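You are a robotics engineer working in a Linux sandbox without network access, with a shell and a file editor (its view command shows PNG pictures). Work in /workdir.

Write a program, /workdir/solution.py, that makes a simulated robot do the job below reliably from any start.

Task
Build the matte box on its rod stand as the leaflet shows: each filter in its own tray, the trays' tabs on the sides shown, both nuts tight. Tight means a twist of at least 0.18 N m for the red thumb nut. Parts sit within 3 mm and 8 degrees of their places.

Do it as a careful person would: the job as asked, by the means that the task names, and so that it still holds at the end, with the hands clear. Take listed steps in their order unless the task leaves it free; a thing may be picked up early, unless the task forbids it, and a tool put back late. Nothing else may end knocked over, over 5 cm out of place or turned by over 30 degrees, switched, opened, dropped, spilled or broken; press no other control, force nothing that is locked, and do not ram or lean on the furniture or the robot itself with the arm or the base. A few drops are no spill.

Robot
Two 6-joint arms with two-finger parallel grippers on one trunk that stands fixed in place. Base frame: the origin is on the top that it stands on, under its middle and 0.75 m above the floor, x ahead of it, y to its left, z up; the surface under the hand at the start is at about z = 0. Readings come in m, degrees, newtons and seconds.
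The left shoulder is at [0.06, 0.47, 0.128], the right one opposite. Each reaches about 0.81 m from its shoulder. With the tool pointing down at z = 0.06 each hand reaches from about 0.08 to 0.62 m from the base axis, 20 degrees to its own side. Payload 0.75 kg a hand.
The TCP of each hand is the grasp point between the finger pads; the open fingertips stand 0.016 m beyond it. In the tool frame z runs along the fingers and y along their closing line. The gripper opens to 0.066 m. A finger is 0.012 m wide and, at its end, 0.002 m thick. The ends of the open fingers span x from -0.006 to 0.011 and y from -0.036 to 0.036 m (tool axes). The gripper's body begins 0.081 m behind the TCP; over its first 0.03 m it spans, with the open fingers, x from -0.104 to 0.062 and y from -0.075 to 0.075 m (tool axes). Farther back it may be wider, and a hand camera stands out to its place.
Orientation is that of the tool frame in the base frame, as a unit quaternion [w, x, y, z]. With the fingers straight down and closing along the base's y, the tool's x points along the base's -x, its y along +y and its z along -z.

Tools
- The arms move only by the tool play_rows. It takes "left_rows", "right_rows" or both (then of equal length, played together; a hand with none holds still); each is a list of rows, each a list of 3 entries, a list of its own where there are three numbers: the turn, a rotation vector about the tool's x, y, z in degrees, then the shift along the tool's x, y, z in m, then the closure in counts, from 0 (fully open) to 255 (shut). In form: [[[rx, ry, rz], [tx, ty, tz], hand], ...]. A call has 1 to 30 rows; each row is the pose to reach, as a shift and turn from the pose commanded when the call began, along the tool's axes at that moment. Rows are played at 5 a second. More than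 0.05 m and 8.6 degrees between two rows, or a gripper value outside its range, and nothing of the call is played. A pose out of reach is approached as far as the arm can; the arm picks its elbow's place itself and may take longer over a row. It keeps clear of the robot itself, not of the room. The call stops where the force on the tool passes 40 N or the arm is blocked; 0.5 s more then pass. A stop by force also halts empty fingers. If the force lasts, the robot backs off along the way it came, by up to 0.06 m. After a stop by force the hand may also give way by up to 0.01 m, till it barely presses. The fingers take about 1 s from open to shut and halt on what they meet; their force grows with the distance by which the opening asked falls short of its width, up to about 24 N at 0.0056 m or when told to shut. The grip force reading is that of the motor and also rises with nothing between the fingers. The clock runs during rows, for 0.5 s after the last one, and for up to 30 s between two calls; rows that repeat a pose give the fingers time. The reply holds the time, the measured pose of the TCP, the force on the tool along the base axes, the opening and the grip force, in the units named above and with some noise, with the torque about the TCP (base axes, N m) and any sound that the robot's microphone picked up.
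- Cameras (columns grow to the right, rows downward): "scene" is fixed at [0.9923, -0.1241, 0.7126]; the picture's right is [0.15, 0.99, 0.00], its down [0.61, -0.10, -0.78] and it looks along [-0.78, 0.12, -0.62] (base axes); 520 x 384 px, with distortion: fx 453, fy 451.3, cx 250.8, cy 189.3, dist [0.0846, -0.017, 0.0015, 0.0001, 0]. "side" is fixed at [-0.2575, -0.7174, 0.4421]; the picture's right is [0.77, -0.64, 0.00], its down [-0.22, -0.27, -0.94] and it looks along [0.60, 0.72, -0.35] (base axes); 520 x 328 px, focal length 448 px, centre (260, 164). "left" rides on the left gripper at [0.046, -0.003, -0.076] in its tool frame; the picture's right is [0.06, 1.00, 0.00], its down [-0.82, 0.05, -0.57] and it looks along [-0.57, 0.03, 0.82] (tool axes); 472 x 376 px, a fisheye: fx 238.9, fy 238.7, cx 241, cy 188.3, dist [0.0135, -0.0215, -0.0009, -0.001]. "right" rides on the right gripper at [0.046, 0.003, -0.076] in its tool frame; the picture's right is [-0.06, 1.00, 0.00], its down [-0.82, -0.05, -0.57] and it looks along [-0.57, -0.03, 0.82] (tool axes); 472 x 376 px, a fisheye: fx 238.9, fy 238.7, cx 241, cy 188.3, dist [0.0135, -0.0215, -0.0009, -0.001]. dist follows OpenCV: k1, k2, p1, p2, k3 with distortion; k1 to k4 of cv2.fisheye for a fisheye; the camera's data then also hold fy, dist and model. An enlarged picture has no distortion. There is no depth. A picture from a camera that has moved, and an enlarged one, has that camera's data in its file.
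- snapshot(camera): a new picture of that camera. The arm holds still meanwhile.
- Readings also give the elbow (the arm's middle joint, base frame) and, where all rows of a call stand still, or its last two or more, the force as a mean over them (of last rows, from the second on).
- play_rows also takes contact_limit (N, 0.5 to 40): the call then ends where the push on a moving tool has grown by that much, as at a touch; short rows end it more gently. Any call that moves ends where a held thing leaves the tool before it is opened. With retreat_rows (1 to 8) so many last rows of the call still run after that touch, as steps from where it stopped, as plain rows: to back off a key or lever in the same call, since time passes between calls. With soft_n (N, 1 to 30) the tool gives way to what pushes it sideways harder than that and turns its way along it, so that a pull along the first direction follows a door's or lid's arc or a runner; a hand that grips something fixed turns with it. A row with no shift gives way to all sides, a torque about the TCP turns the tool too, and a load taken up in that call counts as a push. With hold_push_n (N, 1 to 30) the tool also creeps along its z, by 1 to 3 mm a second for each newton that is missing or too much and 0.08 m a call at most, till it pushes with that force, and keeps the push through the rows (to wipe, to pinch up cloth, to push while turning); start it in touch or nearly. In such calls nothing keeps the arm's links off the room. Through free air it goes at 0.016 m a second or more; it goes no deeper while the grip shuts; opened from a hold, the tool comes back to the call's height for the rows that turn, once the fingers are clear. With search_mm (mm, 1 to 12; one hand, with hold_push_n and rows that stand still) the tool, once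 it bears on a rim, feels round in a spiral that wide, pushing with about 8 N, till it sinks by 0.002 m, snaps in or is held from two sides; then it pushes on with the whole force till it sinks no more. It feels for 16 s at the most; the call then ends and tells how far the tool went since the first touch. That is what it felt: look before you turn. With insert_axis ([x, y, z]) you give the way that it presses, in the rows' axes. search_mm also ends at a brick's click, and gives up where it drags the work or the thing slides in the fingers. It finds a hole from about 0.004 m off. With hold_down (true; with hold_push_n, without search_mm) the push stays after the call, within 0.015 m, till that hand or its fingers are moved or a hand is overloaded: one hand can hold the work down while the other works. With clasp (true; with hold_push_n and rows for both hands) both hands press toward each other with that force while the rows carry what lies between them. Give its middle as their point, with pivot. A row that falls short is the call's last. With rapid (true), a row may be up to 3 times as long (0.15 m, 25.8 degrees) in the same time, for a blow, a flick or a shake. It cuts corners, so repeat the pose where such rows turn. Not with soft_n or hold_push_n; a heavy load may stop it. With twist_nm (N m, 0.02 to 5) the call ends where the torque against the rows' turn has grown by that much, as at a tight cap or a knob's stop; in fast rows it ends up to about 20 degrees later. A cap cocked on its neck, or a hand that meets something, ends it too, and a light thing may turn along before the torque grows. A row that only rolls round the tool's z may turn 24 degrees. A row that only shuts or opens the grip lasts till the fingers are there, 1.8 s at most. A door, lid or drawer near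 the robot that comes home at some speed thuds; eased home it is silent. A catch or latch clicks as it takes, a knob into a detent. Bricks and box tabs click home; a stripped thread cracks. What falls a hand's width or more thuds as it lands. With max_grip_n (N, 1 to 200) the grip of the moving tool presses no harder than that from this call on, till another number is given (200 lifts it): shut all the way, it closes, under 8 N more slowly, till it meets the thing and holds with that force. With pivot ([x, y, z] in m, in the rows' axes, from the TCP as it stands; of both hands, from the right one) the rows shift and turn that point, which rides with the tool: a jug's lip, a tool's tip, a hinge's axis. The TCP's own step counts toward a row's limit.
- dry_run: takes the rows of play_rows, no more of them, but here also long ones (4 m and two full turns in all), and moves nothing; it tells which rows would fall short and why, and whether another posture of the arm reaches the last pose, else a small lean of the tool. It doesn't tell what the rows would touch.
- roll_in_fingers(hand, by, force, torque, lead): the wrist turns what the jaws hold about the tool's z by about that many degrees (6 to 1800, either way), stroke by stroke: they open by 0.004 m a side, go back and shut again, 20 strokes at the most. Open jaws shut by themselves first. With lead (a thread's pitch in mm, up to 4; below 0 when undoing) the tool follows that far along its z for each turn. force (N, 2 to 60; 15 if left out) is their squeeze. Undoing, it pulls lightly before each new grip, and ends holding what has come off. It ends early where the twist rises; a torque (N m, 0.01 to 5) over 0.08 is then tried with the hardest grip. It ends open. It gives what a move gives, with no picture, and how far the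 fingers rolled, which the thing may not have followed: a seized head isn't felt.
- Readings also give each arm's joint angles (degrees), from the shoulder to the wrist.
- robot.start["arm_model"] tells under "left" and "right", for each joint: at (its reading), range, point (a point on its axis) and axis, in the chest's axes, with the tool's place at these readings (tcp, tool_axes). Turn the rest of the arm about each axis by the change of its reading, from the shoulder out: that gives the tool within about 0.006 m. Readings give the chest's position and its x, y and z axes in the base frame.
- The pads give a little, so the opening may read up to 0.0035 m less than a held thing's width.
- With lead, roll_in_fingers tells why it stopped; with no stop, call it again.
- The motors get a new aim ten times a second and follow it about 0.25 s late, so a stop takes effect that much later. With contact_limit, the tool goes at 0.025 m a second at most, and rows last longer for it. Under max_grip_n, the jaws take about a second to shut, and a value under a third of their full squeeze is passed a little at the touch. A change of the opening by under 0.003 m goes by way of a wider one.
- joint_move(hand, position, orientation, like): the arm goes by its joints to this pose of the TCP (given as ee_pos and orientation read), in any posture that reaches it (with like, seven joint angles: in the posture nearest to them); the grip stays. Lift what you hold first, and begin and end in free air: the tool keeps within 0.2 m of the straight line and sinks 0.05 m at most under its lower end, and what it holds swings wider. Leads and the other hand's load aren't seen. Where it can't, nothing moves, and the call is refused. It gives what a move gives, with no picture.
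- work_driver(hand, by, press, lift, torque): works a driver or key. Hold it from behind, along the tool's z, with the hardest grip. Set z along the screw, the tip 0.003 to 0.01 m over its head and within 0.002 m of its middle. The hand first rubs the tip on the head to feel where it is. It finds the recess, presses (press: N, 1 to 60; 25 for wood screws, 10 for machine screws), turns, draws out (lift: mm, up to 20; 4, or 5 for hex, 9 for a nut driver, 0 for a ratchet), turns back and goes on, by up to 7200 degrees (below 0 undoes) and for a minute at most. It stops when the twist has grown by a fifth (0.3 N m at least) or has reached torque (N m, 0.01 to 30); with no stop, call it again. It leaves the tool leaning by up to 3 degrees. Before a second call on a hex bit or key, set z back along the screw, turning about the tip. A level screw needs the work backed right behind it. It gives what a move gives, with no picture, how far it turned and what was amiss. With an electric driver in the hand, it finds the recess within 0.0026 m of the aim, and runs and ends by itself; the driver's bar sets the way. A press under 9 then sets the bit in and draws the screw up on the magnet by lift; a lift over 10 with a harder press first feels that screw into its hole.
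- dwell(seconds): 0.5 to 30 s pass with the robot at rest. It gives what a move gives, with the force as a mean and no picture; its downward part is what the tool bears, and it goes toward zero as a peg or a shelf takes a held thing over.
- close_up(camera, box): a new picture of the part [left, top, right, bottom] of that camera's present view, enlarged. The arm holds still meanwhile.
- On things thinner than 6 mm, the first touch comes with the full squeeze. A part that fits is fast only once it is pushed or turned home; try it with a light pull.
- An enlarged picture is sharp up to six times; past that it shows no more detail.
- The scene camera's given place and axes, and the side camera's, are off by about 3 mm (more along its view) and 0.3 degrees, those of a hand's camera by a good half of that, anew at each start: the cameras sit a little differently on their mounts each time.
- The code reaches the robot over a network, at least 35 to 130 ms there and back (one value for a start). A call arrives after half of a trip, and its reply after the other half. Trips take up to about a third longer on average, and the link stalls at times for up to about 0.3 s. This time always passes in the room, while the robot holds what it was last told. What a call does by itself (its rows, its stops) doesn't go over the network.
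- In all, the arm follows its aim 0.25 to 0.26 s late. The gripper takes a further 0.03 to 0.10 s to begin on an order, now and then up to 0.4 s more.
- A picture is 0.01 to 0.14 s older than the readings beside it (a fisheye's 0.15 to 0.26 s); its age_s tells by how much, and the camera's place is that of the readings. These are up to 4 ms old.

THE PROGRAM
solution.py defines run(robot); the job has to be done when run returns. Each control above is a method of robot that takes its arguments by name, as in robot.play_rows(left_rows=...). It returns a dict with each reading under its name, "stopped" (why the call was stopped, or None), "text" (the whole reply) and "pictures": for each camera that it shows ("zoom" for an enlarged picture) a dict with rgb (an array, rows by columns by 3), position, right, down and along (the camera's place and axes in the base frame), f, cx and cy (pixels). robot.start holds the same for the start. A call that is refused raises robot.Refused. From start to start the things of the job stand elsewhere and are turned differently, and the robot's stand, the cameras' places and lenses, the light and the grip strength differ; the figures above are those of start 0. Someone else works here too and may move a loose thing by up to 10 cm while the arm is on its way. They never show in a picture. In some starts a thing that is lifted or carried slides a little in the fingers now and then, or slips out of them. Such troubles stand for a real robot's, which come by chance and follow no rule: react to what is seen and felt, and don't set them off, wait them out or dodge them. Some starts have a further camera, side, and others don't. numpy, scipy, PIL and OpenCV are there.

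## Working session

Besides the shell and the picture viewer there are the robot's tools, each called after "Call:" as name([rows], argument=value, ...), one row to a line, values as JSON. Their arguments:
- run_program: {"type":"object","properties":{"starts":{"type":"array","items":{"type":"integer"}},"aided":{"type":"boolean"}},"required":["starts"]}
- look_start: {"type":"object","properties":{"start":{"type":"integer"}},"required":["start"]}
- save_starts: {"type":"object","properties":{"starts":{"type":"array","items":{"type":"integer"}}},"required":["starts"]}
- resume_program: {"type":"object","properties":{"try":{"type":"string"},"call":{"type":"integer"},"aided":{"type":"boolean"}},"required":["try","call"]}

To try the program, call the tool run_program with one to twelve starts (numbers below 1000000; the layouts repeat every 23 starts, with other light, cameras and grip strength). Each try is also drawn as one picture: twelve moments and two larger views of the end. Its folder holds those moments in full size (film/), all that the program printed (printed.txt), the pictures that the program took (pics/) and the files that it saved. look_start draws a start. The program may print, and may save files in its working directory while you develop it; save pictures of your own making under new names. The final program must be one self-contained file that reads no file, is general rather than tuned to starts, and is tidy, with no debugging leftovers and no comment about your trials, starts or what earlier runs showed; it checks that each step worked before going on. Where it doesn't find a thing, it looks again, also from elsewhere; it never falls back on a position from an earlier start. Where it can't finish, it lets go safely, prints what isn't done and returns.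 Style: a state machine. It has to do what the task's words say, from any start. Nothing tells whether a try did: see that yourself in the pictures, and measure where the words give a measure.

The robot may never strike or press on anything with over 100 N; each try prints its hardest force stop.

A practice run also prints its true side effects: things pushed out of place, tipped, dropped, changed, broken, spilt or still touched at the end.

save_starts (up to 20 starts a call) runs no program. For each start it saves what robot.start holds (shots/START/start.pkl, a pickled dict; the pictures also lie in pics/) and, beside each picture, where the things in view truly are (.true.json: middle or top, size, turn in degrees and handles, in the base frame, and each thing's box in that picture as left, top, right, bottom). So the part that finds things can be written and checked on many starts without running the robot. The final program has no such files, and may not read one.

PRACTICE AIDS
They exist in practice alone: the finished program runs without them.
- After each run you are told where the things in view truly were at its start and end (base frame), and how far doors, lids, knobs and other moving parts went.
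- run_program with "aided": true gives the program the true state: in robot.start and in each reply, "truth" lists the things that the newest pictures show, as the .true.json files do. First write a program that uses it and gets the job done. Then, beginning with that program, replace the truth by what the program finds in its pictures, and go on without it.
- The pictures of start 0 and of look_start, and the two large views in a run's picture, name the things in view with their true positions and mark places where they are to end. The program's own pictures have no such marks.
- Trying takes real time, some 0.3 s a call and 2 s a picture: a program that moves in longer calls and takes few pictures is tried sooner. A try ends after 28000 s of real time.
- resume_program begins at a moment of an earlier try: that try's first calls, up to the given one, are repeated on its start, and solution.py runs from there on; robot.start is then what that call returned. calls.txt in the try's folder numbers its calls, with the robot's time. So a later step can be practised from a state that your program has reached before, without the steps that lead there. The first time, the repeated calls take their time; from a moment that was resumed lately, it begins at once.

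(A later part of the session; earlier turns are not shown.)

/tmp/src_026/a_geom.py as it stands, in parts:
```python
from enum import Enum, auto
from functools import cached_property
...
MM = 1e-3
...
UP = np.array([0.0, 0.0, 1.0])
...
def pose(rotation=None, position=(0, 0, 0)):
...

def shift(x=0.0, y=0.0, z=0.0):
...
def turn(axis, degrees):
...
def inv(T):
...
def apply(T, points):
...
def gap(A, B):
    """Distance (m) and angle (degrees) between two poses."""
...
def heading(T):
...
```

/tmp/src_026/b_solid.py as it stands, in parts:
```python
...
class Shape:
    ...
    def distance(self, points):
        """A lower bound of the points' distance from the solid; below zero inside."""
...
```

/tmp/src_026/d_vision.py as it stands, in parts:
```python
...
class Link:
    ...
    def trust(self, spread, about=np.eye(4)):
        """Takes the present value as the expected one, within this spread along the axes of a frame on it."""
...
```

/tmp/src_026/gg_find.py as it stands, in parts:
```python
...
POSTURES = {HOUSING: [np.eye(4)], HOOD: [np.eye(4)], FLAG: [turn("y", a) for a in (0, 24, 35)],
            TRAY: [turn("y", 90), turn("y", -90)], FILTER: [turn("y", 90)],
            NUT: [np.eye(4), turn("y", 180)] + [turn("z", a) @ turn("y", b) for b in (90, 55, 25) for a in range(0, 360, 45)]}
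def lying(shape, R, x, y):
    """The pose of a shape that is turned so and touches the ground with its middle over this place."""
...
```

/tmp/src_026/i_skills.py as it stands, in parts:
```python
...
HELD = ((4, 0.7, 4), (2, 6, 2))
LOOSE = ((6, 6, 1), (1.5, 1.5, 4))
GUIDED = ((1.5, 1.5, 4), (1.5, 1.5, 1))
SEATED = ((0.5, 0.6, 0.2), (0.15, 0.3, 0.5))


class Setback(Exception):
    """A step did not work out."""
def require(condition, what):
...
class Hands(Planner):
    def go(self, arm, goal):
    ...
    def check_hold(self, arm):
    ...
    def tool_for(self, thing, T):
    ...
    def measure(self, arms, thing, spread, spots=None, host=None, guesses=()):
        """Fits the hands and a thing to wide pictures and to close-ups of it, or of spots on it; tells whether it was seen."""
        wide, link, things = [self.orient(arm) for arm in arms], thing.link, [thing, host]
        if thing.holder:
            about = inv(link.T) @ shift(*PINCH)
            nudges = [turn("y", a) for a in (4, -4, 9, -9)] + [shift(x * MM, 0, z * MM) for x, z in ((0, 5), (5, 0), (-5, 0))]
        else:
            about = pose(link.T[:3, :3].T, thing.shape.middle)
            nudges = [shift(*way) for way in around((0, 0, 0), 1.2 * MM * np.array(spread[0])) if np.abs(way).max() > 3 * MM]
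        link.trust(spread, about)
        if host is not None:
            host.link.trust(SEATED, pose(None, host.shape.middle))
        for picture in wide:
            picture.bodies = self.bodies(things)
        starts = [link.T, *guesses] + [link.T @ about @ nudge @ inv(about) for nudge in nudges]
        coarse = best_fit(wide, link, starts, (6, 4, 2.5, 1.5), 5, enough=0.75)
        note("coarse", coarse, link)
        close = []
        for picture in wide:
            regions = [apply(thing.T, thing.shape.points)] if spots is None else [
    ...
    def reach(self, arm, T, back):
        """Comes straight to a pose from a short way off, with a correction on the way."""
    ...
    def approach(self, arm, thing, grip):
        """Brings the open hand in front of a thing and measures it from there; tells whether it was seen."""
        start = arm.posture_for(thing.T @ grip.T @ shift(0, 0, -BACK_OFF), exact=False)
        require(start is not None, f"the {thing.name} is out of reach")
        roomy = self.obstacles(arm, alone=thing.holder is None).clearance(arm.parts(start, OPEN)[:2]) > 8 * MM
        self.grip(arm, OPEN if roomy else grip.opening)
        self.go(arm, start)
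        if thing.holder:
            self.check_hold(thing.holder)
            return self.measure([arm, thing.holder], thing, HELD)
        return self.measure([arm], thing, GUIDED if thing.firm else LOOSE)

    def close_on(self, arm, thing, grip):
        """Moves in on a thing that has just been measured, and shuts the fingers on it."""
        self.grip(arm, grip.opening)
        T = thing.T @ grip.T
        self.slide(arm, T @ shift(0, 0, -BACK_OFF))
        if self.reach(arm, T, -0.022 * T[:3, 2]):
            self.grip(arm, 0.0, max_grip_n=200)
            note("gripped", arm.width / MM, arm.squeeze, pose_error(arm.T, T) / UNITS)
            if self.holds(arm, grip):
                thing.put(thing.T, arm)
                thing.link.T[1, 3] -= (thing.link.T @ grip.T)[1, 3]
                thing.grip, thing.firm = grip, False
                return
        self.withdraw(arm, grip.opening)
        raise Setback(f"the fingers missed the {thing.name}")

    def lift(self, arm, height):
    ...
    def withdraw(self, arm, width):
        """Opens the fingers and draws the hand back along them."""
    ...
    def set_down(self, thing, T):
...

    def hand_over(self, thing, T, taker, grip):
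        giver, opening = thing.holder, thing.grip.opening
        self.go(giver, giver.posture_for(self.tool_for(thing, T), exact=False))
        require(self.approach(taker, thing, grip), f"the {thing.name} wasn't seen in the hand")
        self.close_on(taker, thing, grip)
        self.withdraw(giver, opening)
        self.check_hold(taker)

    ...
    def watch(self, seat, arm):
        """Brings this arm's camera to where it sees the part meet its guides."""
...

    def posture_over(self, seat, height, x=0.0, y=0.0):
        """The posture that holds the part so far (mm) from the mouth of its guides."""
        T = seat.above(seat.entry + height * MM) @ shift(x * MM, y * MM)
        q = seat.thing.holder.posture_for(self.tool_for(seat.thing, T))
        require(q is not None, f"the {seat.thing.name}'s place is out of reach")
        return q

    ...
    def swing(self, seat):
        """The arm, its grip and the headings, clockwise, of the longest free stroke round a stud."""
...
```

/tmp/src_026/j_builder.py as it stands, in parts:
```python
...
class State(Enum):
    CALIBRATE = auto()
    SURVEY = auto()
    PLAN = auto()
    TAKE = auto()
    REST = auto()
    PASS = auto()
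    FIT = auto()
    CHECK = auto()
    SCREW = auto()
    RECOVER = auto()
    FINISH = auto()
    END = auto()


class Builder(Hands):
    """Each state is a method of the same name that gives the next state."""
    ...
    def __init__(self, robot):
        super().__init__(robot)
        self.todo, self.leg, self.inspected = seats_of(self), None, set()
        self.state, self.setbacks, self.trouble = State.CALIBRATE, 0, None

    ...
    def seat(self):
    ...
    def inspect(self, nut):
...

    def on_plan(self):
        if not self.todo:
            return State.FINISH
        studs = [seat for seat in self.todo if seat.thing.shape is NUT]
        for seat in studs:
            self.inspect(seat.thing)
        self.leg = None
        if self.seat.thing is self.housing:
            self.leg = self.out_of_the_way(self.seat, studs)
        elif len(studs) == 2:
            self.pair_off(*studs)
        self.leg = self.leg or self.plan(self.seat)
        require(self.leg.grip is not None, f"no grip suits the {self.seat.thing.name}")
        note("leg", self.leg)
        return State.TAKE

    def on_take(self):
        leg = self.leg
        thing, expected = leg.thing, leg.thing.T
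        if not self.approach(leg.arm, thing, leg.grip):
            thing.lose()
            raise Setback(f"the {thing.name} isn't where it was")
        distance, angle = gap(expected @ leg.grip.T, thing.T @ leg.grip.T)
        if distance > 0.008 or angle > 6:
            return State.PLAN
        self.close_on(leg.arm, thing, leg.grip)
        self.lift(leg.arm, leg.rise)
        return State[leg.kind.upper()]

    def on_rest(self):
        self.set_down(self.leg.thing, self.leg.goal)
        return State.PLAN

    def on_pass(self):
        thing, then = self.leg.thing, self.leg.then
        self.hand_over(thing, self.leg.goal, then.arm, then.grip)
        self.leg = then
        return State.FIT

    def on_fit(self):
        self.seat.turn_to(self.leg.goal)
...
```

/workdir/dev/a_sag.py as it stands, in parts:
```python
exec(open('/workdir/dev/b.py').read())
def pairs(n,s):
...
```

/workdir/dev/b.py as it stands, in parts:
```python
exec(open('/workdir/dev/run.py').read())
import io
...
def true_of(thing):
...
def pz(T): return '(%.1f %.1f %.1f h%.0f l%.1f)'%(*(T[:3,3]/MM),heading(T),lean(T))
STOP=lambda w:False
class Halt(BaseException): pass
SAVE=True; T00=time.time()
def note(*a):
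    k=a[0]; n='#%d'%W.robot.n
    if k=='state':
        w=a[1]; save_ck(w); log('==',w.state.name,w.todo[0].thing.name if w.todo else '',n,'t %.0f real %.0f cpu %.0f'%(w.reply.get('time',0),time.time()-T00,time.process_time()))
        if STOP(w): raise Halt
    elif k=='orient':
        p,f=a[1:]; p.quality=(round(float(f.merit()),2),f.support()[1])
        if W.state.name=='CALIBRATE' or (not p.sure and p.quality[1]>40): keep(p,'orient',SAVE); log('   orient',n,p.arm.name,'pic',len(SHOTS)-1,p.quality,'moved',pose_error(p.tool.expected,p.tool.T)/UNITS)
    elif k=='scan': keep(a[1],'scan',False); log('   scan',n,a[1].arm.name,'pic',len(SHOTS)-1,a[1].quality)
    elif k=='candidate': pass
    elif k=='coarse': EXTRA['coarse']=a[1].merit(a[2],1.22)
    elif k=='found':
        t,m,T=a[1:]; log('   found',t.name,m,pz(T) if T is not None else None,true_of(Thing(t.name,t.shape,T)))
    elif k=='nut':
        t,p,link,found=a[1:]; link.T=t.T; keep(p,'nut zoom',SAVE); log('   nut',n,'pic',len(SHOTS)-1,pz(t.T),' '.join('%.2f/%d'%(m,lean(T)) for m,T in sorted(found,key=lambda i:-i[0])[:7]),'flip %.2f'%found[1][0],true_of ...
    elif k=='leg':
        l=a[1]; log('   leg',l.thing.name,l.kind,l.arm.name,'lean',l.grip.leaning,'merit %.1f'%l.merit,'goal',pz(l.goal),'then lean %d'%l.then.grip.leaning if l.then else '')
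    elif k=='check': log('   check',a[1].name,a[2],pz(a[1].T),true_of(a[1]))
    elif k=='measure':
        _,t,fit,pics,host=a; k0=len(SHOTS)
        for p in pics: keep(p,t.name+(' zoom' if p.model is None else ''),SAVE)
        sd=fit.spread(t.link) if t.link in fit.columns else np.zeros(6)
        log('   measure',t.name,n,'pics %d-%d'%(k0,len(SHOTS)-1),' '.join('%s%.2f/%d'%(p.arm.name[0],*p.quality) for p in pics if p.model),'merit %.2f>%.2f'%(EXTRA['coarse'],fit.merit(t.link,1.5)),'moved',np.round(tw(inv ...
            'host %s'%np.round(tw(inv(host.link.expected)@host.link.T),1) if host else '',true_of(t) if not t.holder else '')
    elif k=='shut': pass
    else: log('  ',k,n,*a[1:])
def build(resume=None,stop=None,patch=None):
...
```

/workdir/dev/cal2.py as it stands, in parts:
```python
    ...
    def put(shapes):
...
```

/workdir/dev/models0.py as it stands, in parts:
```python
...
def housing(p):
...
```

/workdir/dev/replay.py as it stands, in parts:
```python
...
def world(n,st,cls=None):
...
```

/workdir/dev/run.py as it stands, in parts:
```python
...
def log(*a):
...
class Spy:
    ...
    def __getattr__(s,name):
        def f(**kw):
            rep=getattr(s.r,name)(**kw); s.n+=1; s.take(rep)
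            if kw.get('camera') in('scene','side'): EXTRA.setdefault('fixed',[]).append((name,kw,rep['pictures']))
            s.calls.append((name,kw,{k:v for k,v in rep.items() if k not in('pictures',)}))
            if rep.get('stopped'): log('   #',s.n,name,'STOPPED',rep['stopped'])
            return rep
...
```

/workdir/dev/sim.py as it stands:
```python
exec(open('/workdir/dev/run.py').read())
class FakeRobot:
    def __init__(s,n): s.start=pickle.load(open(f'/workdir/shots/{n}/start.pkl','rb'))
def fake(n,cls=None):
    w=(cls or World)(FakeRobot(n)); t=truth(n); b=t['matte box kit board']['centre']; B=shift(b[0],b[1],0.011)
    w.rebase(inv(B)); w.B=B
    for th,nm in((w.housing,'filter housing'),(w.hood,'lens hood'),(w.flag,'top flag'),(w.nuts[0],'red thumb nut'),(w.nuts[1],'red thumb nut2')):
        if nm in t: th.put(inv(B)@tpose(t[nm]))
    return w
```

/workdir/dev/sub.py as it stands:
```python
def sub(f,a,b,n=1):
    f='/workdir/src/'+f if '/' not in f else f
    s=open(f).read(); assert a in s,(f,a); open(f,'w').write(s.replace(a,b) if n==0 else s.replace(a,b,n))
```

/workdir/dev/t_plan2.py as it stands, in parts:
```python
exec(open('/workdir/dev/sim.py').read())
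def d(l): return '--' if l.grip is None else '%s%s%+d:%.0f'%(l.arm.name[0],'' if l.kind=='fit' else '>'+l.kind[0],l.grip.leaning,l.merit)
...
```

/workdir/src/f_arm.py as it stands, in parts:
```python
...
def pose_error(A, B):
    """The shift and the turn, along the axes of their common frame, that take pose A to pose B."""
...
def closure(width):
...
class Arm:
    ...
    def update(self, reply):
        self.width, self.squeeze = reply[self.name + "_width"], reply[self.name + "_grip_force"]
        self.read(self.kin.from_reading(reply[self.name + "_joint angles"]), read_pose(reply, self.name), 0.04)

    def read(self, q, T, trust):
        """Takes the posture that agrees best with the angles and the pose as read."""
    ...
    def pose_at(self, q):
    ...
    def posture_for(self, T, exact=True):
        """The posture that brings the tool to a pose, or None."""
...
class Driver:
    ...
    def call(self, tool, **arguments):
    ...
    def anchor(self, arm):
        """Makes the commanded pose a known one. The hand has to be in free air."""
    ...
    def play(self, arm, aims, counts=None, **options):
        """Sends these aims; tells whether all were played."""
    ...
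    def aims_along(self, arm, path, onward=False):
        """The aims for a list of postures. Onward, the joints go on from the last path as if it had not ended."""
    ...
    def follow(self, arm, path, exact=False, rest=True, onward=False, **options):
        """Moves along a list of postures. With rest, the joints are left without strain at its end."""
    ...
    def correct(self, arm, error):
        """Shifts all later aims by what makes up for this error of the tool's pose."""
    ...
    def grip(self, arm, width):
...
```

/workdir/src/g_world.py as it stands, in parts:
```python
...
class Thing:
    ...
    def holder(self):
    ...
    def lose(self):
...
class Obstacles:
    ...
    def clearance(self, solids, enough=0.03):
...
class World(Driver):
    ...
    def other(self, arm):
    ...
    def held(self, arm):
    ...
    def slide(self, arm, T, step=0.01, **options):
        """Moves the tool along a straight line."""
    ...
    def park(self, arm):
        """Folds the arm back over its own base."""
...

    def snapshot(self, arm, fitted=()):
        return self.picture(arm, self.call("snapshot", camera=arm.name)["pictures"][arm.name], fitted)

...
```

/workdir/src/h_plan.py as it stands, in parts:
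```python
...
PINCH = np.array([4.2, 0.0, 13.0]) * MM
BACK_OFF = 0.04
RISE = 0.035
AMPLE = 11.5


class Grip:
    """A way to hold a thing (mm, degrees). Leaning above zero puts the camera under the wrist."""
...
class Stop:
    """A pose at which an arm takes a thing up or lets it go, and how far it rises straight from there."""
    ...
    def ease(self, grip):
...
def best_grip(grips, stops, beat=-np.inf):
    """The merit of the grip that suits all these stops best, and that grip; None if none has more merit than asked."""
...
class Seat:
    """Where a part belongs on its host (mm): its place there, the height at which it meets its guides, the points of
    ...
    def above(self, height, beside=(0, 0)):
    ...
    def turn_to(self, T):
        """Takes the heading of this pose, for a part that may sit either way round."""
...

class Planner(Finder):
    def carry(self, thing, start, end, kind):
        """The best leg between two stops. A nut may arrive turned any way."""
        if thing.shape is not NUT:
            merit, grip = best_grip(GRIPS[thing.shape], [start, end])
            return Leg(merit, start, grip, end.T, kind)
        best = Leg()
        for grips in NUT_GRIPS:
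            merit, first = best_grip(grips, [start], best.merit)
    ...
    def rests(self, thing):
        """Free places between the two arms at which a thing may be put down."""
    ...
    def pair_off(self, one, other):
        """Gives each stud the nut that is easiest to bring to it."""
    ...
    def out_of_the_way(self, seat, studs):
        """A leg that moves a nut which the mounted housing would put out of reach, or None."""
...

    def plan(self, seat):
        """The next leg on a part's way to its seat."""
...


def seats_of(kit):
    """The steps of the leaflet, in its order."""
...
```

```bash
cd /workdir; python3 - <<'E'
s=open('/workdir/src/i_skills.py').read()
s=s.replace('''GUIDED = ((1.5, 1.5, 4), (1.5, 1.5, 1))
SEATED = ((0.5, 0.6, 0.2), (0.15, 0.3, 0.5))
''','''RACKED = ((1.2, 1.2, 0.5), (1.5, 1.5, 1))
GUIDED = ((0.5, 0.6, 4), (0.4, 0.5, 0.4))
SEATED = ((0.5, 0.6, 0.15), (0.1, 0.2, 0.6))
PECKS = np.array([(0, 0), (1, 0), (-1, 0), (0, -1), (0, 1), (1, -1), (-1, 1), (-1, -1), (1, 1)])
PITCH = 1.0 * MM
LIGHT_GRIP = 22.5 * MM
TWIST = 0.28
''')
s=s.replace("GUIDED if thing.firm else LOOSE","RACKED if thing.firm else LOOSE")
s=s.replace("self.grip(arm, 0.0, max_grip_n=200)","self.grip(arm, 0.0)")
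s=s.replace('''        if host is not None:
            host.link.trust(SEATED, pose(None, host.shape.middle))''','''        if host is not None:
            host.link.trust(SEATED, pose(None, host.shape.middle))''')
a=s.index("    def posture_over(")
s=s[:a]+'''    def posture_over(self, seat, height, beside=(0, 0)):
        """The posture that holds the part so far (mm) above the mouth of its guides."""
        T = seat.above(seat.entry + height * MM, beside)
        q = seat.thing.holder.posture_for(self.tool_for(seat.thing, T))
        require(q is not None, f"the {seat.thing.name}'s place is out of reach")
        return q

    def hover(self, seat, beside, tries):
        """Comes down to just over the guides, always the same way, till the readings show the part in line."""
        thing, arm = seat.thing, seat.thing.holder
        for attempt in range(tries):
            line = [self.posture_over(seat, height, beside) for height in (13, 10, 7, 5, 3)]
            way, inward = line[-1] - line[0], line[0] - self.posture_over(seat, 13, beside + seat.aside + MM)
            slack = np.sign(np.where(np.abs(way) > 0.08 * DEG, way, inward)) * np.maximum(0.5 * DEG - np.abs(way), 0)
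            self.follow(arm, [line[0] - slack] * 2 + line, exact=True)
            self.check_hold(arm)
            offset = seat.offset(seat.entry + 3 * MM, beside)
            note("hover", offset.ravel() / MM)
            require(offset[:, 2].mean() < 6 * MM, f"the {thing.name} met something on its way down")
            if (np.abs(offset) < np.r_[0.7 * seat.play, 1.3 * MM]).all():
                return
            if attempt < tries - 1:
                self.correct(arm, 0.8 * pose_error(arm.T, arm.pose_at(line[-1])))

    def peck(self, seat, beside):
        """Goes on down into the guides' mouth; tells whether the readings show that the part went in."""
        arm = seat.thing.holder
        line = [self.posture_over(seat, height, beside) for height in (3, 2, 1, 0, -1.5, -3, -5)]
        self.follow(arm, line, exact=True, rest=False, onward=True)
        self.check_hold(arm)
        note("pecked", beside / MM, seat.offset(seat.entry).ravel() / MM)
        return seat.height < seat.entry - 2.2 * MM

    def lower(self, seat):
        """Runs the part down its guides in short steps; tells whether it got far enough to be let go."""
        thing, arm = seat.thing, seat.thing.holder
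        top, bottom = seat.height, seat.drop - 2 * MM * (seat.drop == 0)
        for height in np.linspace(top, bottom, 2 + int(abs(top - bottom) / 0.02))[1:]:
            self.slide(arm, self.tool_for(thing, seat.above(height)), step=0.005, rest=False)
            self.check_hold(arm)
            note("lowered", height / MM, seat.offset(height).ravel() / MM, self.reply[arm.name + "_ft_force"])
            if seat.height > height + 5 * MM:
                break
        return seat.height < seat.drop + max(5 * MM, 0.2 * seat.entry)

    def fit_in(self, seat):
        """Lines the held part up over its guides, lowers it into them and lets it go; gives the arms that see it."""
        thing, arm = seat.thing, seat.thing.holder
        self.go(arm, self.posture_over(seat, 22, seat.aside))
        eyes = [arm] + [self.other(arm)] * self.watch(seat, self.other(arm))
        host = None if seat.host is self.stand else seat.host

        def look():
            seen = self.measure(eyes, thing, HELD, None if thing.shape is NUT else seat.mates, host)
            require(seen, f"the {thing.name} wasn't seen in the hand")

        look()
        for beside in PECKS * (seat.play + 0.6 * MM):
            self.hover(seat, beside, 2)
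            look()
            self.hover(seat, beside, 3)
            if self.peck(seat, beside):
                look()
                if seat.engaged and self.lower(seat):
                    self.slide(arm, arm.T)
                    self.withdraw(arm, thing.grip.release)
                    return eyes
            self.lift(arm, 6 * MM - seat.offset(seat.entry)[:, 2].min())
        raise Setback(f"the {thing.name} didn't enter its guides")

    def push_home(self, seat, arm, grip):
        """Presses a part that sits too high down its guides with the shut fingertips."""
        thing = seat.thing
        point = apply(grip.T, PINCH)
        while thing.shape.distance([point])[0] < 0:
            point = point + 0.5 * MM * UP
        tips = shift(*point) @ pose(grip.T[:3, :3]) @ shift(-PINCH[0], 0, -FINGERS[1].high[2])
        self.grip(arm, 2.5 * MM)
        self.go(arm, arm.posture_for(shift(0, 0, 0.03) @ thing.T @ tips))
        self.reach(arm, shift(0, 0, -3 * MM) @ seat.T @ tips, (seat.height + 0.012) * UP)
        self.slide(arm, shift(0, 0, 0.03) @ arm.T)
        self.grip(arm, grip.opening)

    # ---- screwing a nut down

    def sweep(self, swing, a, b):
        require(self.follow(swing.arm, swing.arc(a, b), onward=True), "the hand was stopped beside the nut")

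    def stroke(self, swing):
        """Takes the nut lightly, turns it, lets it go and comes back."""
        arm = swing.arm
        there, back = (self.aims_along(arm, swing.arc(a, b), True) for a, b in ((swing.first, swing.last), (swing.last, swing.first)))
        counts = [closure(LIGHT_GRIP)] * (len(there) + 2) + [closure(swing.grip.opening)] * (len(back) + 1)
        require(self.play(arm, [arm.aim] + there + there[-1:] * 2 + back, counts), "turning the nut was stopped")
        swing.height = max(swing.height - swing.lead, 0.0)
        error = pose_error(arm.T, swing.tool(swing.first))
        note("stroke", swing.height / MM, error / UNITS, self.reply["time"])
        self.correct(arm, 0.3 * error)

    def gauge(self, swing):
        """Measures how high the nut sits, and how the housing lies under it."""
        nut = swing.seat.thing
        nut.put(swing.seat.above(swing.height), self.stand)
        require(self.measure([swing.arm], nut, GUIDED, host=self.housing), f"the {nut.name} wasn't seen on its stud")
        swing.height = max(swing.seat.height, 0.0)
        note("nut height", swing.seat.height / MM, self.housing)

    def run_down(self, swing):
        """Brings the open fingers round a nut on its stud and turns it till it is down."""
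        arm, middle = swing.arm, (swing.first + swing.last) / 2
        self.grip(arm, swing.grip.opening)
        self.go(arm, arm.posture_for(swing.tool(middle) @ shift(0, 0, -BACK_OFF), exact=False))
        self.gauge(swing)
        require(self.reach(arm, swing.tool(middle), -0.022 * swing.tool(middle)[:3, 2]), "the fingers didn't get round the nut")
        self.sweep(swing, middle, swing.first)
        for _ in range(5):
            if swing.height < 0.7 * MM:
                return
            for _ in range(int(min(swing.height, 3.5 * MM) / swing.lead) + 2):
                self.stroke(swing)
            self.gauge(swing)
        raise Setback(f"the {swing.seat.thing.name} doesn't run down its stud")

    def tighten(self, swing):
        """Turns the nut with the hardest grip till its twist stops the hand."""
        arm = swing.arm
        for _ in range(int(1.5 * PITCH / swing.lead) + 2):
            self.grip(arm, 0.0)
            stopped = not self.follow(arm, swing.arc(swing.first, swing.last, 4), rest=False, onward=True, twist_nm=TWIST)
            twist = self.reply[arm.name + "_wrist_torque"][2]
            note("tighten", stopped, twist, heading(inv(swing.tool(swing.first)) @ arm.T), swing)
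            self.grip(arm, swing.grip.opening)
            if stopped:
                return twist > TWIST
            self.sweep(swing, swing.last, swing.first)
        return False
'''
open('/workdir/src/i_skills.py','w').write(s)
s=open('/workdir/src/h_plan.py').read()
s=s.replace("class Planner(Finder):",'''class Swing:
    """The longest free stroke, clockwise from one heading to another, that an arm with this lean can give a nut."""

    def __init__(self, world, seat, arm, leaning):
        self.seat, self.arm, self.height = seat, arm, 0.0
        self.grip, self.first, self.last = Grip((0, 0, 9), (1, 0, 0), leaning, 26, 35), 0, 0
        obstacles, postures = world.obstacles(arm, [seat.thing], alone=True), []
        for degrees in range(0, 360, 5):
            q = arm.posture_for(self.tool(degrees), exact=False)
            parts = arm.parts(q, self.grip.opening) if arm.kin.ease(q) > 3 else None
            free = parts and obstacles.clearance(parts[:2], 0.003) > 0.002 and obstacles.clearance(parts[2:4], 0.006) > 0.005
            postures.append(q if free else None)
        run = 0
        for k in range(144):
            q, before = postures[k % 72], postures[(k - 1) % 72]
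            run = run + 5 if q is not None and before is not None and np.abs(q - before).max() < 14 * DEG else 0
            if run > self.first - self.last:
                self.first, self.last = 5 * k, 5 * k - run
        self.height, self.lead = max(seat.height, 0.0), (self.first - self.last) / 360 * PITCH

    def tool(self, degrees):
        return self.seat.above(self.height) @ turn("z", degrees) @ self.grip.T

    def arc(self, a, b, step=7.5):
        headings = np.linspace(a, b, 1 + int(np.ceil(abs(b - a) / step)))[1:]
        return [self.arm.posture_for(self.tool(degrees)) for degrees in headings]


class Planner(Finder):''')
s=s.replace("AMPLE = 11.5\n","AMPLE = 11.5\nPITCH = 1.0 * MM\n")
s=s.replace('''    def plan(self, seat):''','''    def best_swing(self, seat):
        swings = [Swing(self, seat, arm, s * leaning) for arm in self.arms for s in SIDES for leaning in (14, 20, 27, 35)]
        return max(swings, key=lambda swing: swing.first - swing.last - 0.3 * abs(swing.grip.leaning))

    def plan(self, seat):''')
open('/workdir/src/h_plan.py','w').write(s)
exec(open('/workdir/dev/sub.py').read())
sub('i_skills.py',"PITCH = 1.0 * MM\n","")
E
cat > dev/t_swing.py <<'E'
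exec(open('/workdir/dev/sim.py').read())
def note(*a): pass
for n in eval(sys.argv[1]):
    w=fake(n,Builder); t0=time.time()
    w.housing.put(w.todo[0].T); out=[]
    for s in w.todo[1:3]:
        s.thing.put(s.T)
        for arm in w.arms:
            out.append(arm.name[0]+' '.join('%d:%d'%(l,x.first-x.last) for l in(8,14,20,27,35,45,-14,-20,-27,-35) for x in[Swing(w,s,arm,l)] if x.first>x.last))
    print(n,np.round(w.B[:2,3]*1000),*out,'%.0f'%(time.time()-t0),sep='\n  ',flush=True)
E
python3 dev/t_swing.py "[0,4,7,12,3]"
```

```text
0
  [405. -70.]
  l8:40 14:60 20:80 27:25 35:5 45:5 -14:60 -20:50 -35:5
  r8:40 14:50 20:40 27:10 -14:70 -20:30
  l8:40 14:60 20:80 27:60 35:30 45:25 -14:45 -20:20 -27:20 -35:15
  r8:35 14:45 20:60 27:60 35:30 45:25 -14:70 -20:30 -27:20 -35:15
  2
4
  [ 455. -120.]
  l20:45 27:10 35:5 -14:15 -20:35
  r8:40 14:55 20:60 27:10 -14:70 -20:65
  l8:5 14:60 20:80 27:60 35:30 45:25 -14:45 -20:20 -27:20 -35:15
  r8:40 14:50 20:65 27:60 35:30 45:25 -14:70 -20:30 -27:20 -35:15
  2
7
  [355. -20.]
  l8:40 14:60 20:80 27:25 35:10 45:15 -14:55 -20:50 -35:10
  r8:30 14:15 -14:5
  l8:40 14:60 20:80 27:60 35:30 45:15 -14:40 -20:15 -27:20 -35:15
  r8:25 14:35 20:30 27:25 35:25 -14:70 -20:10 -27:20 -35:5
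  2
12
  [355. -70.]
  l8:40 14:60 20:80 27:25 35:10 45:15 -14:55 -20:45 -35:10
  r8:35 14:45 20:50 27:10 -14:70 -20:65
  l8:40 14:60 20:80 27:60 35:30 45:5 -14:40 -20:15 -27:20 -35:5
  r8:30 14:40 20:55 27:60 35:30 -14:70 -20:30 -27:20 -35:5
  2
3
  [355. -20.]
  l8:40 14:60 20:80 27:25 35:10 45:15 -14:55 -20:50 -35:10
  r8:30 14:15 -14:5
  l8:40 14:60 20:80 27:60 35:30 45:15 -14:40 -20:15 -27:20 -35:15
  r8:25 14:35 20:30 27:25 35:25 -14:70 -20:10 -27:20 -35:5
  2
```

```bash
cd /workdir; python3 - <<'E'
exec(open('/workdir/dev/sub.py').read())
s=open('/workdir/src/j_builder.py').read()
s=s.replace('''    SCREW = auto()
''','''    PUSH_HOME = auto()
    SCREW = auto()
    PUT_ASIDE = auto()
''')
s=s.replace("self.todo, self.leg, self.inspected = seats_of(self), None, set()","self.todo, self.leg, self.eyes, self.inspected = seats_of(self), None, [], set()")
a=s.index("    def on_plan(")
s=s[:a]+'''    def on_plan(self):
        if not self.todo:
            return State.FINISH
        seat, studs = self.seat, [seat for seat in self.todo if seat.thing.shape is NUT]
        if seat in studs and seat.engaged:
            return State.SCREW
        for stud in studs:
            self.inspect(stud.thing)
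        if seat in studs and len(studs) == 2:
            self.pair_off(*studs)
        self.leg = self.plan(seat)
        if seat.thing is self.housing and self.leg.kind == "fit" and not seat.engaged:
            self.leg = self.out_of_the_way(seat, studs) or self.leg
        require(self.leg.grip is not None, f"no grip suits the {seat.thing.name}")
        note("leg", self.leg)
        return State.TAKE

    def on_take(self):
        leg = self.leg
        thing, expected = leg.thing, leg.thing.T
        if not self.approach(leg.arm, thing, leg.grip):
            thing.lose()
            raise Setback(f"the {thing.name} isn't where it was")
        distance, angle = gap(expected @ leg.grip.T, thing.T @ leg.grip.T)
        if distance > 0.008 or angle > 6:
            return State.PLAN
        self.close_on(leg.arm, thing, leg.grip)
        self.lift(leg.arm, leg.rise)
        return State[leg.kind.upper()]

    def on_rest(self):
        self.set_down(self.leg.thing, self.leg.goal)
        return State.PLAN

    def on_pass(self):
        thing, then = self.leg.thing, self.leg.then
        self.hand_over(thing, self.leg.goal, then.arm, then.grip)
        self.leg = then
        return State.FIT

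    def on_fit(self):
        self.seat.turn_to(self.leg.goal)
        self.eyes = self.fit_in(self.seat)
        return State.CHECK

    def on_check(self):
        seat, thing = self.seat, self.seat.thing
        released = inv(seat.host.T) @ seat.above(seat.height)
        thing.put(seat.above(seat.loose), seat.host)
        spots = None if thing.shape is NUT else seat.mates + seat.entry * UP
        if not self.measure(self.eyes, thing, GUIDED, spots, None if seat.host is self.stand else seat.host, [released]):
            thing.lose()
            raise Setback(f"the {thing.name} isn't in its place")
        note("check", thing, seat.offset(seat.loose).ravel() / MM)
        require(seat.engaged, f"the {thing.name} isn't in its guides")
        if thing.shape is NUT:
            return State.SCREW
        return self.tick_off() if seat.height < 2 * MM else State.PUSH_HOME

    def on_push_home(self):
        self.setbacks += 1
        require(self.setbacks % 3, f"the {self.seat.thing.name} doesn't go down into its place")
        self.push_home(self.seat, self.leg.arm, self.leg.grip)
        return State.CHECK

    def on_screw(self):
        nut, swing = self.seat.thing, self.best_swing(self.seat)
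        note("swing", swing.arm.name, swing.grip.leaning, swing.first, swing.last)
        require(swing.first - swing.last >= 25, f"there is no room to turn the {nut.name}")
        try:
            self.run_down(swing)
            tight = self.tighten(swing)
        finally:
            self.withdraw(swing.arm, swing.grip.opening)
        self.gauge(swing)
        require(tight and swing.height < 1.2 * MM, f"the {nut.name} isn't tight")
        return self.tick_off()

    def tick_off(self):
        self.todo.pop(0).thing.firm = True
        self.setbacks = 0
        return State.PLAN

    def on_recover(self):
        if not any(arm.fixes for arm in self.arms):
            return State.CALIBRATE
        for arm in self.arms:
            self.check_hold(arm)
        if self.leg is None or not self.leg.thing.holder:
            return State.SURVEY
        return State.PUT_ASIDE if self.setbacks % 3 == 0 and self.leg.thing not in self.racks else State[self.leg.kind.upper()]

    def on_put_aside(self):
        self.put_aside(self.leg.thing)
        return State.PLAN

    def on_finish(self):
        for arm in self.arms:
            thing = self.held(arm)
            with suppress(Setback, self.robot.Refused):
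                if thing is not None:
                    self.put_aside(thing)
            with suppress(self.robot.Refused):
                self.park(arm)
        if self.todo:
            print(f"Stopped: {self.trouble}. Not done: " + ", ".join(seat.thing.name for seat in self.todo) + ".")
        else:
            print("The matte box is built.")
        return State.END


def run(robot):
    Builder(robot).run()
'''
open('/workdir/src/j_builder.py','w').write(s)
sub('a_geom.py',"from enum import","from contextlib import suppress\nfrom enum import")
sub('i_skills.py','''    def hand_over(''','''    def put_aside(self, thing):
        """Stands a held thing back in its rack, or else on a free place."""
        arm, rack = thing.holder, self.racks.get(thing)
        for degrees in (0, 180) if rack else ():
            seat = Seat(thing, rack, (0, 0, 0), 20, [(0, -50, 0), (0, 50, 0)], (0.7, 1.0), degrees=degrees)
            if best_grip([thing.grip], [Stop(self, arm, thing, seat.T, letting_go=True)])[1]:
                self.fit_in(seat)
                return thing.put(seat.T)
        for T in self.rests(thing):
            if best_grip([thing.grip], [Stop(self, arm, thing, T)])[1]:
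                return self.set_down(thing, T)
        raise Setback(f"there is no place to put the {thing.name} down")

    def hand_over(''')
sub('gg_find.py',"TRAY: [turn(\"y\", 90), turn(\"y\", -90)], FILTER: [turn(\"y\", 90)],","TRAY: [turn(\"y\", a) for a in (0, 90, -90)], FILTER: [turn(\"y\", a) for a in (0, 90)],")
# dev notes
sub('/workdir/dev/b.py',"    elif k=='shut': pass","""    elif k=='nut height': log('   nut height',n,'%.1f'%a[1],'housing',pz(a[2].T),'h %.2f'%heading(a[2].T),true_of(a[2]),'nut',true_of(W.seat.thing))
    elif k=='tighten':
        sw=a[4]; r=W.reply; log('   tighten',n,a[1],'twist',a[2],'turned %.0f'%a[3],'F',r[sw.arm.name+'_ft_force'],'M',r[sw.arm.name+'_wrist_torque'],'w',r[sw.arm.name+'_width'],r[sw.arm.name+'_grip_force'],'err',pose_error(sw.arm.T,sw.tool(sw.first+a[3]))[:3]/MM)
        TIGHT(sw,a[1])""")
sub('/workdir/dev/b.py',"STOP=lambda w:False","STOP=lambda w:False\nTIGHT=lambda sw,stopped:None")
sub('/workdir/dev/run.py',"            if rep.get('stopped'): log(","""            for l in rep['text'].split('\\n'):
                if any(x in l for x in('sound','heard','crack','click','thud')) and not l.startswith('truth'): log('   #',s.n,'SOUND',l[:150])
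            if rep.get('stopped'): log(""")
E
grep -n "stud\b" src/*.py | grep "\.stud"; grep -n "adrift\|run_up" src/*.py
cat > solution.py <<'E'
exec(open('/workdir/dev/b.py').read())
def experiment(sw,stopped):
    # first nut only: after the stop, turn on in small steps with the full grip to learn the torque curve and the slip
    w=W; arm=sw.arm
    def yaw():
        w.call('snapshot',camera=arm.name); return true_of(w.seat.thing)
    log('   EXP',yaw())
    if not stopped or len(w.todo)!=8: return
    w.withdraw(arm,sw.grip.opening); w.anchor(arm)
    w.reach(arm,sw.tool(sw.first-10),-0.022*sw.tool(sw.first-10)[:3,2]); w.sweep(sw,sw.first-10,sw.first)
    log('   EXP free',w.reply[arm.name+'_wrist_torque'],yaw()); w.grip(arm,0.0); log('   EXP shut',w.reply[arm.name+'_wrist_torque'])
    for a in range(sw.first,sw.last+5,-8):
        w.follow(arm,sw.arc(a,a-8,4),rest=False,onward=True); r=w.reply
        log('   EXP',sw.first-a+8,'turned %.1f'%heading(inv(sw.tool(sw.first))@arm.T),'M',r[arm.name+'_wrist_torque'],'F',r[arm.name+'_ft_force'],r[arm.name+'_width'],r[arm.name+'_grip_force'],yaw()[-20:])
    w.grip(arm,sw.grip.opening); log('   EXP open',w.reply[arm.name+'_wrist_torque'],yaw())
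def patch(w):
    global TIGHT
    w.PATIENCE=3; TIGHT=experiment
run=build(patch=patch)
E
python3 - <<'E'
exec(open('/workdir/dev/sim.py').read())
def note(*a): pass
import time
for n in (0,8,14,22):
    w=fake(n,Builder); t0=time.time(); out=[]
    for t in w.nuts: t.put(lying(NUT,np.eye(4),*t.T[:2,3]))
    for s in w.todo:
        l=w.plan(s); out.append('%s %s %s %.0f'%(s.thing.name[:4],l.kind,l.grip and l.arm.name[0],l.merit)); s.thing.put(s.T,s.host); assert s.engaged
    print(n,out,round(time.time()-t0))
E
```

```text
0 ['hous rest l 12', 'firs fit l 15', 'seco fit r 13', 'blue fit r 12', 'grey pass l 14', 'yell fit r 13', 'oran pass l 14', 'hood fit r 15', 'flag fit r 15'] 5
8 ['hous rest l 11', 'firs fit r 14', 'seco fit r 15', 'blue fit r 14', 'grey pass l 14', 'yell fit r 15', 'oran pass l 14', 'hood fit r 15', 'flag fit r 12'] 2
14 ['hous rest l 9', 'firs fit r 14', 'seco fit r 15', 'blue fit r 14', 'grey pass l 14', 'yell fit r 15', 'oran pass l 14', 'hood fit r 15', 'flag fit r 15'] 2
22 ['hous rest l 12', 'firs fit r 14', 'seco fit l 15', 'blue fit r 15', 'grey pass l 14', 'yell fit l 11', 'oran pass l 14', 'hood fit r 15', 'flag fit r 15'] 2
```

Call:
run_program(starts=[0,8,14,22], aided=true)

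```text
start 0: the program ran to its end; ended at 851 s after 316 calls; force stops 0; side effects: none; picture: runs/027_start0/film.png
truly, at the start (base frame, m): filter housing middle [0.484, 0.279, 0.064], turned -92.0 degrees; blue filter tray middle [0.256, 0.08, 0.076], turned -90.0 degrees; yellow filter tray middle [0.234, 0.138, 0.076], turned 90.0 degrees; grey square filter middle [0.245, 0.242, 0.061], turned -90.0 degrees; orange square filter middle [0.245, 0.192, 0.061], turned -90.0 degrees; lens hood middle [0.156, -0.339, 0.072], turned -105.0 degrees; top flag middle [0.415, -0.342, 0.035], turned -90.0 degrees; red thumb nut middle [0.385, -0.092, 0.018], turned -67.0 degrees; red thumb nut middle [0.169, -0.033, 0.018], turned 107.0 degrees; rod stand middle [0.295, -0.075, 0.042], turned -90.0 degrees; matte box kit board middle [0.405, -0.07, 0.024], turned -90.0 degrees; matte box leaflet middle [0.566, -0.07, 0.144], turned -90.0 degrees
truly, at the end (base frame, m): filter housing middle [0.298, -0.057, 0.104], turned -91.0 degrees; blue filter tray middle [0.256, 0.08, 0.076], turned -90.0 degrees; yellow filter tray middle [0.234, 0.138, 0.076], turned 90.0 degrees; grey square filter middle [0.245, 0.242, 0.061], turned -90.0 degrees; orange square filter middle [0.245, 0.192, 0.061], turned -90.0 degrees; lens hood middle [0.156, -0.339, 0.072], turned -105.0 degrees; top flag middle [0.415, -0.341, 0.035], turned -90.0 degrees; red thumb nut middle [0.327, -0.025, 0.064], turned 165.0 degrees; red thumb nut middle [0.169, -0.033, 0.018], turned 107.0 degrees
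Stopped: the fingers didn't get round the nut. Not done: first nut, second nut, blue tray, grey filter, yellow tray, orange filter, hood, flag.

start 8: the program ran to its end; ended at 775 s after 374 calls; force stops 0; side effects: none; picture: runs/027_start8/film.png
truly, at the start (base frame, m): filter housing middle [0.488, 0.173, 0.064], turned 108.0 degrees; blue filter tray middle [0.306, 0.03, 0.076], turned -90.0 degrees; yellow filter tray middle [0.284, 0.088, 0.076], turned 90.0 degrees; grey square filter middle [0.295, 0.192, 0.061], turned -90.0 degrees; orange square filter middle [0.295, 0.142, 0.061], turned -90.0 degrees; lens hood middle [0.215, -0.399, 0.072], turned 53.0 degrees; top flag middle [0.457, -0.475, 0.009], turned -89.0 degrees; red thumb nut middle [0.183, -0.277, 0.01], turned -50.0 degrees; red thumb nut middle [0.25, -0.26, 0.018], turned -171.0 degrees; rod stand middle [0.345, -0.125, 0.042], turned -90.0 degrees; matte box kit board middle [0.455, -0.12, 0.024], turned -90.0 degrees; matte box leaflet middle [0.616, -0.12, 0.144], turned -90.0 degrees
truly, at the end (base frame, m): filter housing middle [0.346, -0.106, 0.104], turned -90.0 degrees; blue filter tray middle [0.306, 0.03, 0.076], turned -90.0 degrees; yellow filter tray middle [0.284, 0.088, 0.076], turned 90.0 degrees; grey square filter middle [0.295, 0.192, 0.061], turned -90.0 degrees; orange square filter middle [0.295, 0.142, 0.061], turned -90.0 degrees; lens hood middle [0.215, -0.398, 0.072], turned 52.0 degrees; top flag middle [0.457, -0.474, 0.009], turned -89.0 degrees; red thumb nut middle [0.183, -0.277, 0.01], turned -50.0 degrees; red thumb nut middle [0.373, -0.075, 0.064], turned 156.0 degrees
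Stopped: the first nut isn't tight. Not done: first nut, second nut, blue tray, grey filter, yellow tray, orange filter, hood, flag.

start 14: the program ran to its end; ended at 864 s after 380 calls; force stops 0; side effects: none; picture: runs/027_start14/film.png
truly, at the start (base frame, m): filter housing middle [0.482, 0.25, 0.061], turned -157.0 degrees; blue filter tray middle [0.306, 0.03, 0.076], turned -90.0 degrees; yellow filter tray middle [0.284, 0.088, 0.076], turned 90.0 degrees; grey square filter middle [0.295, 0.192, 0.061], turned -90.0 degrees; orange square filter middle [0.295, 0.142, 0.061], turned -90.0 degrees; lens hood middle [0.275, -0.426, 0.072], turned 109.0 degrees; top flag middle [0.465, -0.392, 0.035], turned -90.0 degrees; red thumb nut middle [0.331, -0.266, 0.018], turned 18.0 degrees; red thumb nut middle [0.177, -0.243, 0.013], turned -88.0 degrees; rod stand middle [0.345, -0.125, 0.042], turned -90.0 degrees; matte box kit board middle [0.455, -0.12, 0.024], turned -90.0 degrees; matte box leaflet middle [0.616, -0.12, 0.144], turned -90.0 degrees
truly, at the end (base frame, m): filter housing middle [0.344, -0.11, 0.104], turned -90.0 degrees; blue filter tray middle [0.306, 0.03, 0.076], turned -90.0 degrees; yellow filter tray middle [0.284, 0.088, 0.076], turned 90.0 degrees; grey square filter middle [0.295, 0.192, 0.061], turned -90.0 degrees; orange square filter middle [0.295, 0.142, 0.061], turned -90.0 degrees; lens hood middle [0.274, -0.426, 0.072], turned 109.0 degrees; top flag middle [0.465, -0.392, 0.035], turned -90.0 degrees; red thumb nut middle [0.372, -0.078, 0.064], turned -133.0 degrees; red thumb nut middle [0.177, -0.243, 0.013], turned -88.0 degrees
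Stopped: the first nut isn't tight. Not done: first nut, second nut, blue tray, grey filter, yellow tray, orange filter, hood, flag.

start 22: the program ran to its end; ended at 249 s after 117 calls; force stops 0; side effects: none; picture: runs/027_start22/film.png
truly, at the start (base frame, m): filter housing middle [0.479, 0.234, 0.064], turned 166.0 degrees; blue filter tray middle [0.206, 0.08, 0.076], turned -90.0 degrees; yellow filter tray middle [0.184, 0.138, 0.076], turned 90.0 degrees; grey square filter middle [0.195, 0.242, 0.061], turned -90.0 degrees; orange square filter middle [0.195, 0.192, 0.061], turned -90.0 degrees; lens hood middle [0.24, -0.387, 0.072], turned 0.0 degrees; top flag middle [0.365, -0.342, 0.035], turned -90.0 degrees; red thumb nut middle [0.264, 0.28, 0.012], turned 23.0 degrees; red thumb nut middle [0.106, -0.321, 0.018], turned -68.0 degrees; rod stand middle [0.245, -0.075, 0.042], turned -90.0 degrees; matte box kit board middle [0.355, -0.07, 0.024], turned -90.0 degrees; matte box leaflet middle [0.516, -0.07, 0.144], turned -90.0 degrees
truly, at the end (base frame, m): filter housing middle [0.246, -0.057, 0.104], turned -90.0 degrees; blue filter tray middle [0.206, 0.08, 0.076], turned -90.0 degrees; yellow filter tray middle [0.184, 0.138, 0.076], turned 90.0 degrees; grey square filter middle [0.195, 0.242, 0.061], turned -90.0 degrees; orange square filter middle [0.195, 0.192, 0.061], turned -90.0 degrees; lens hood middle [0.24, -0.387, 0.072], turned 0.0 degrees; top flag middle [0.365, -0.342, 0.035], turned -90.0 degrees; red thumb nut middle [0.264, 0.28, 0.012], turned 23.0 degrees; red thumb nut middle [0.106, -0.321, 0.018], turned -68.0 degrees
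Stopped: the right arm found no way. Not done: first nut, second nut, blue tray, grey filter, yellow tray, orange filter, hood, flag.
```

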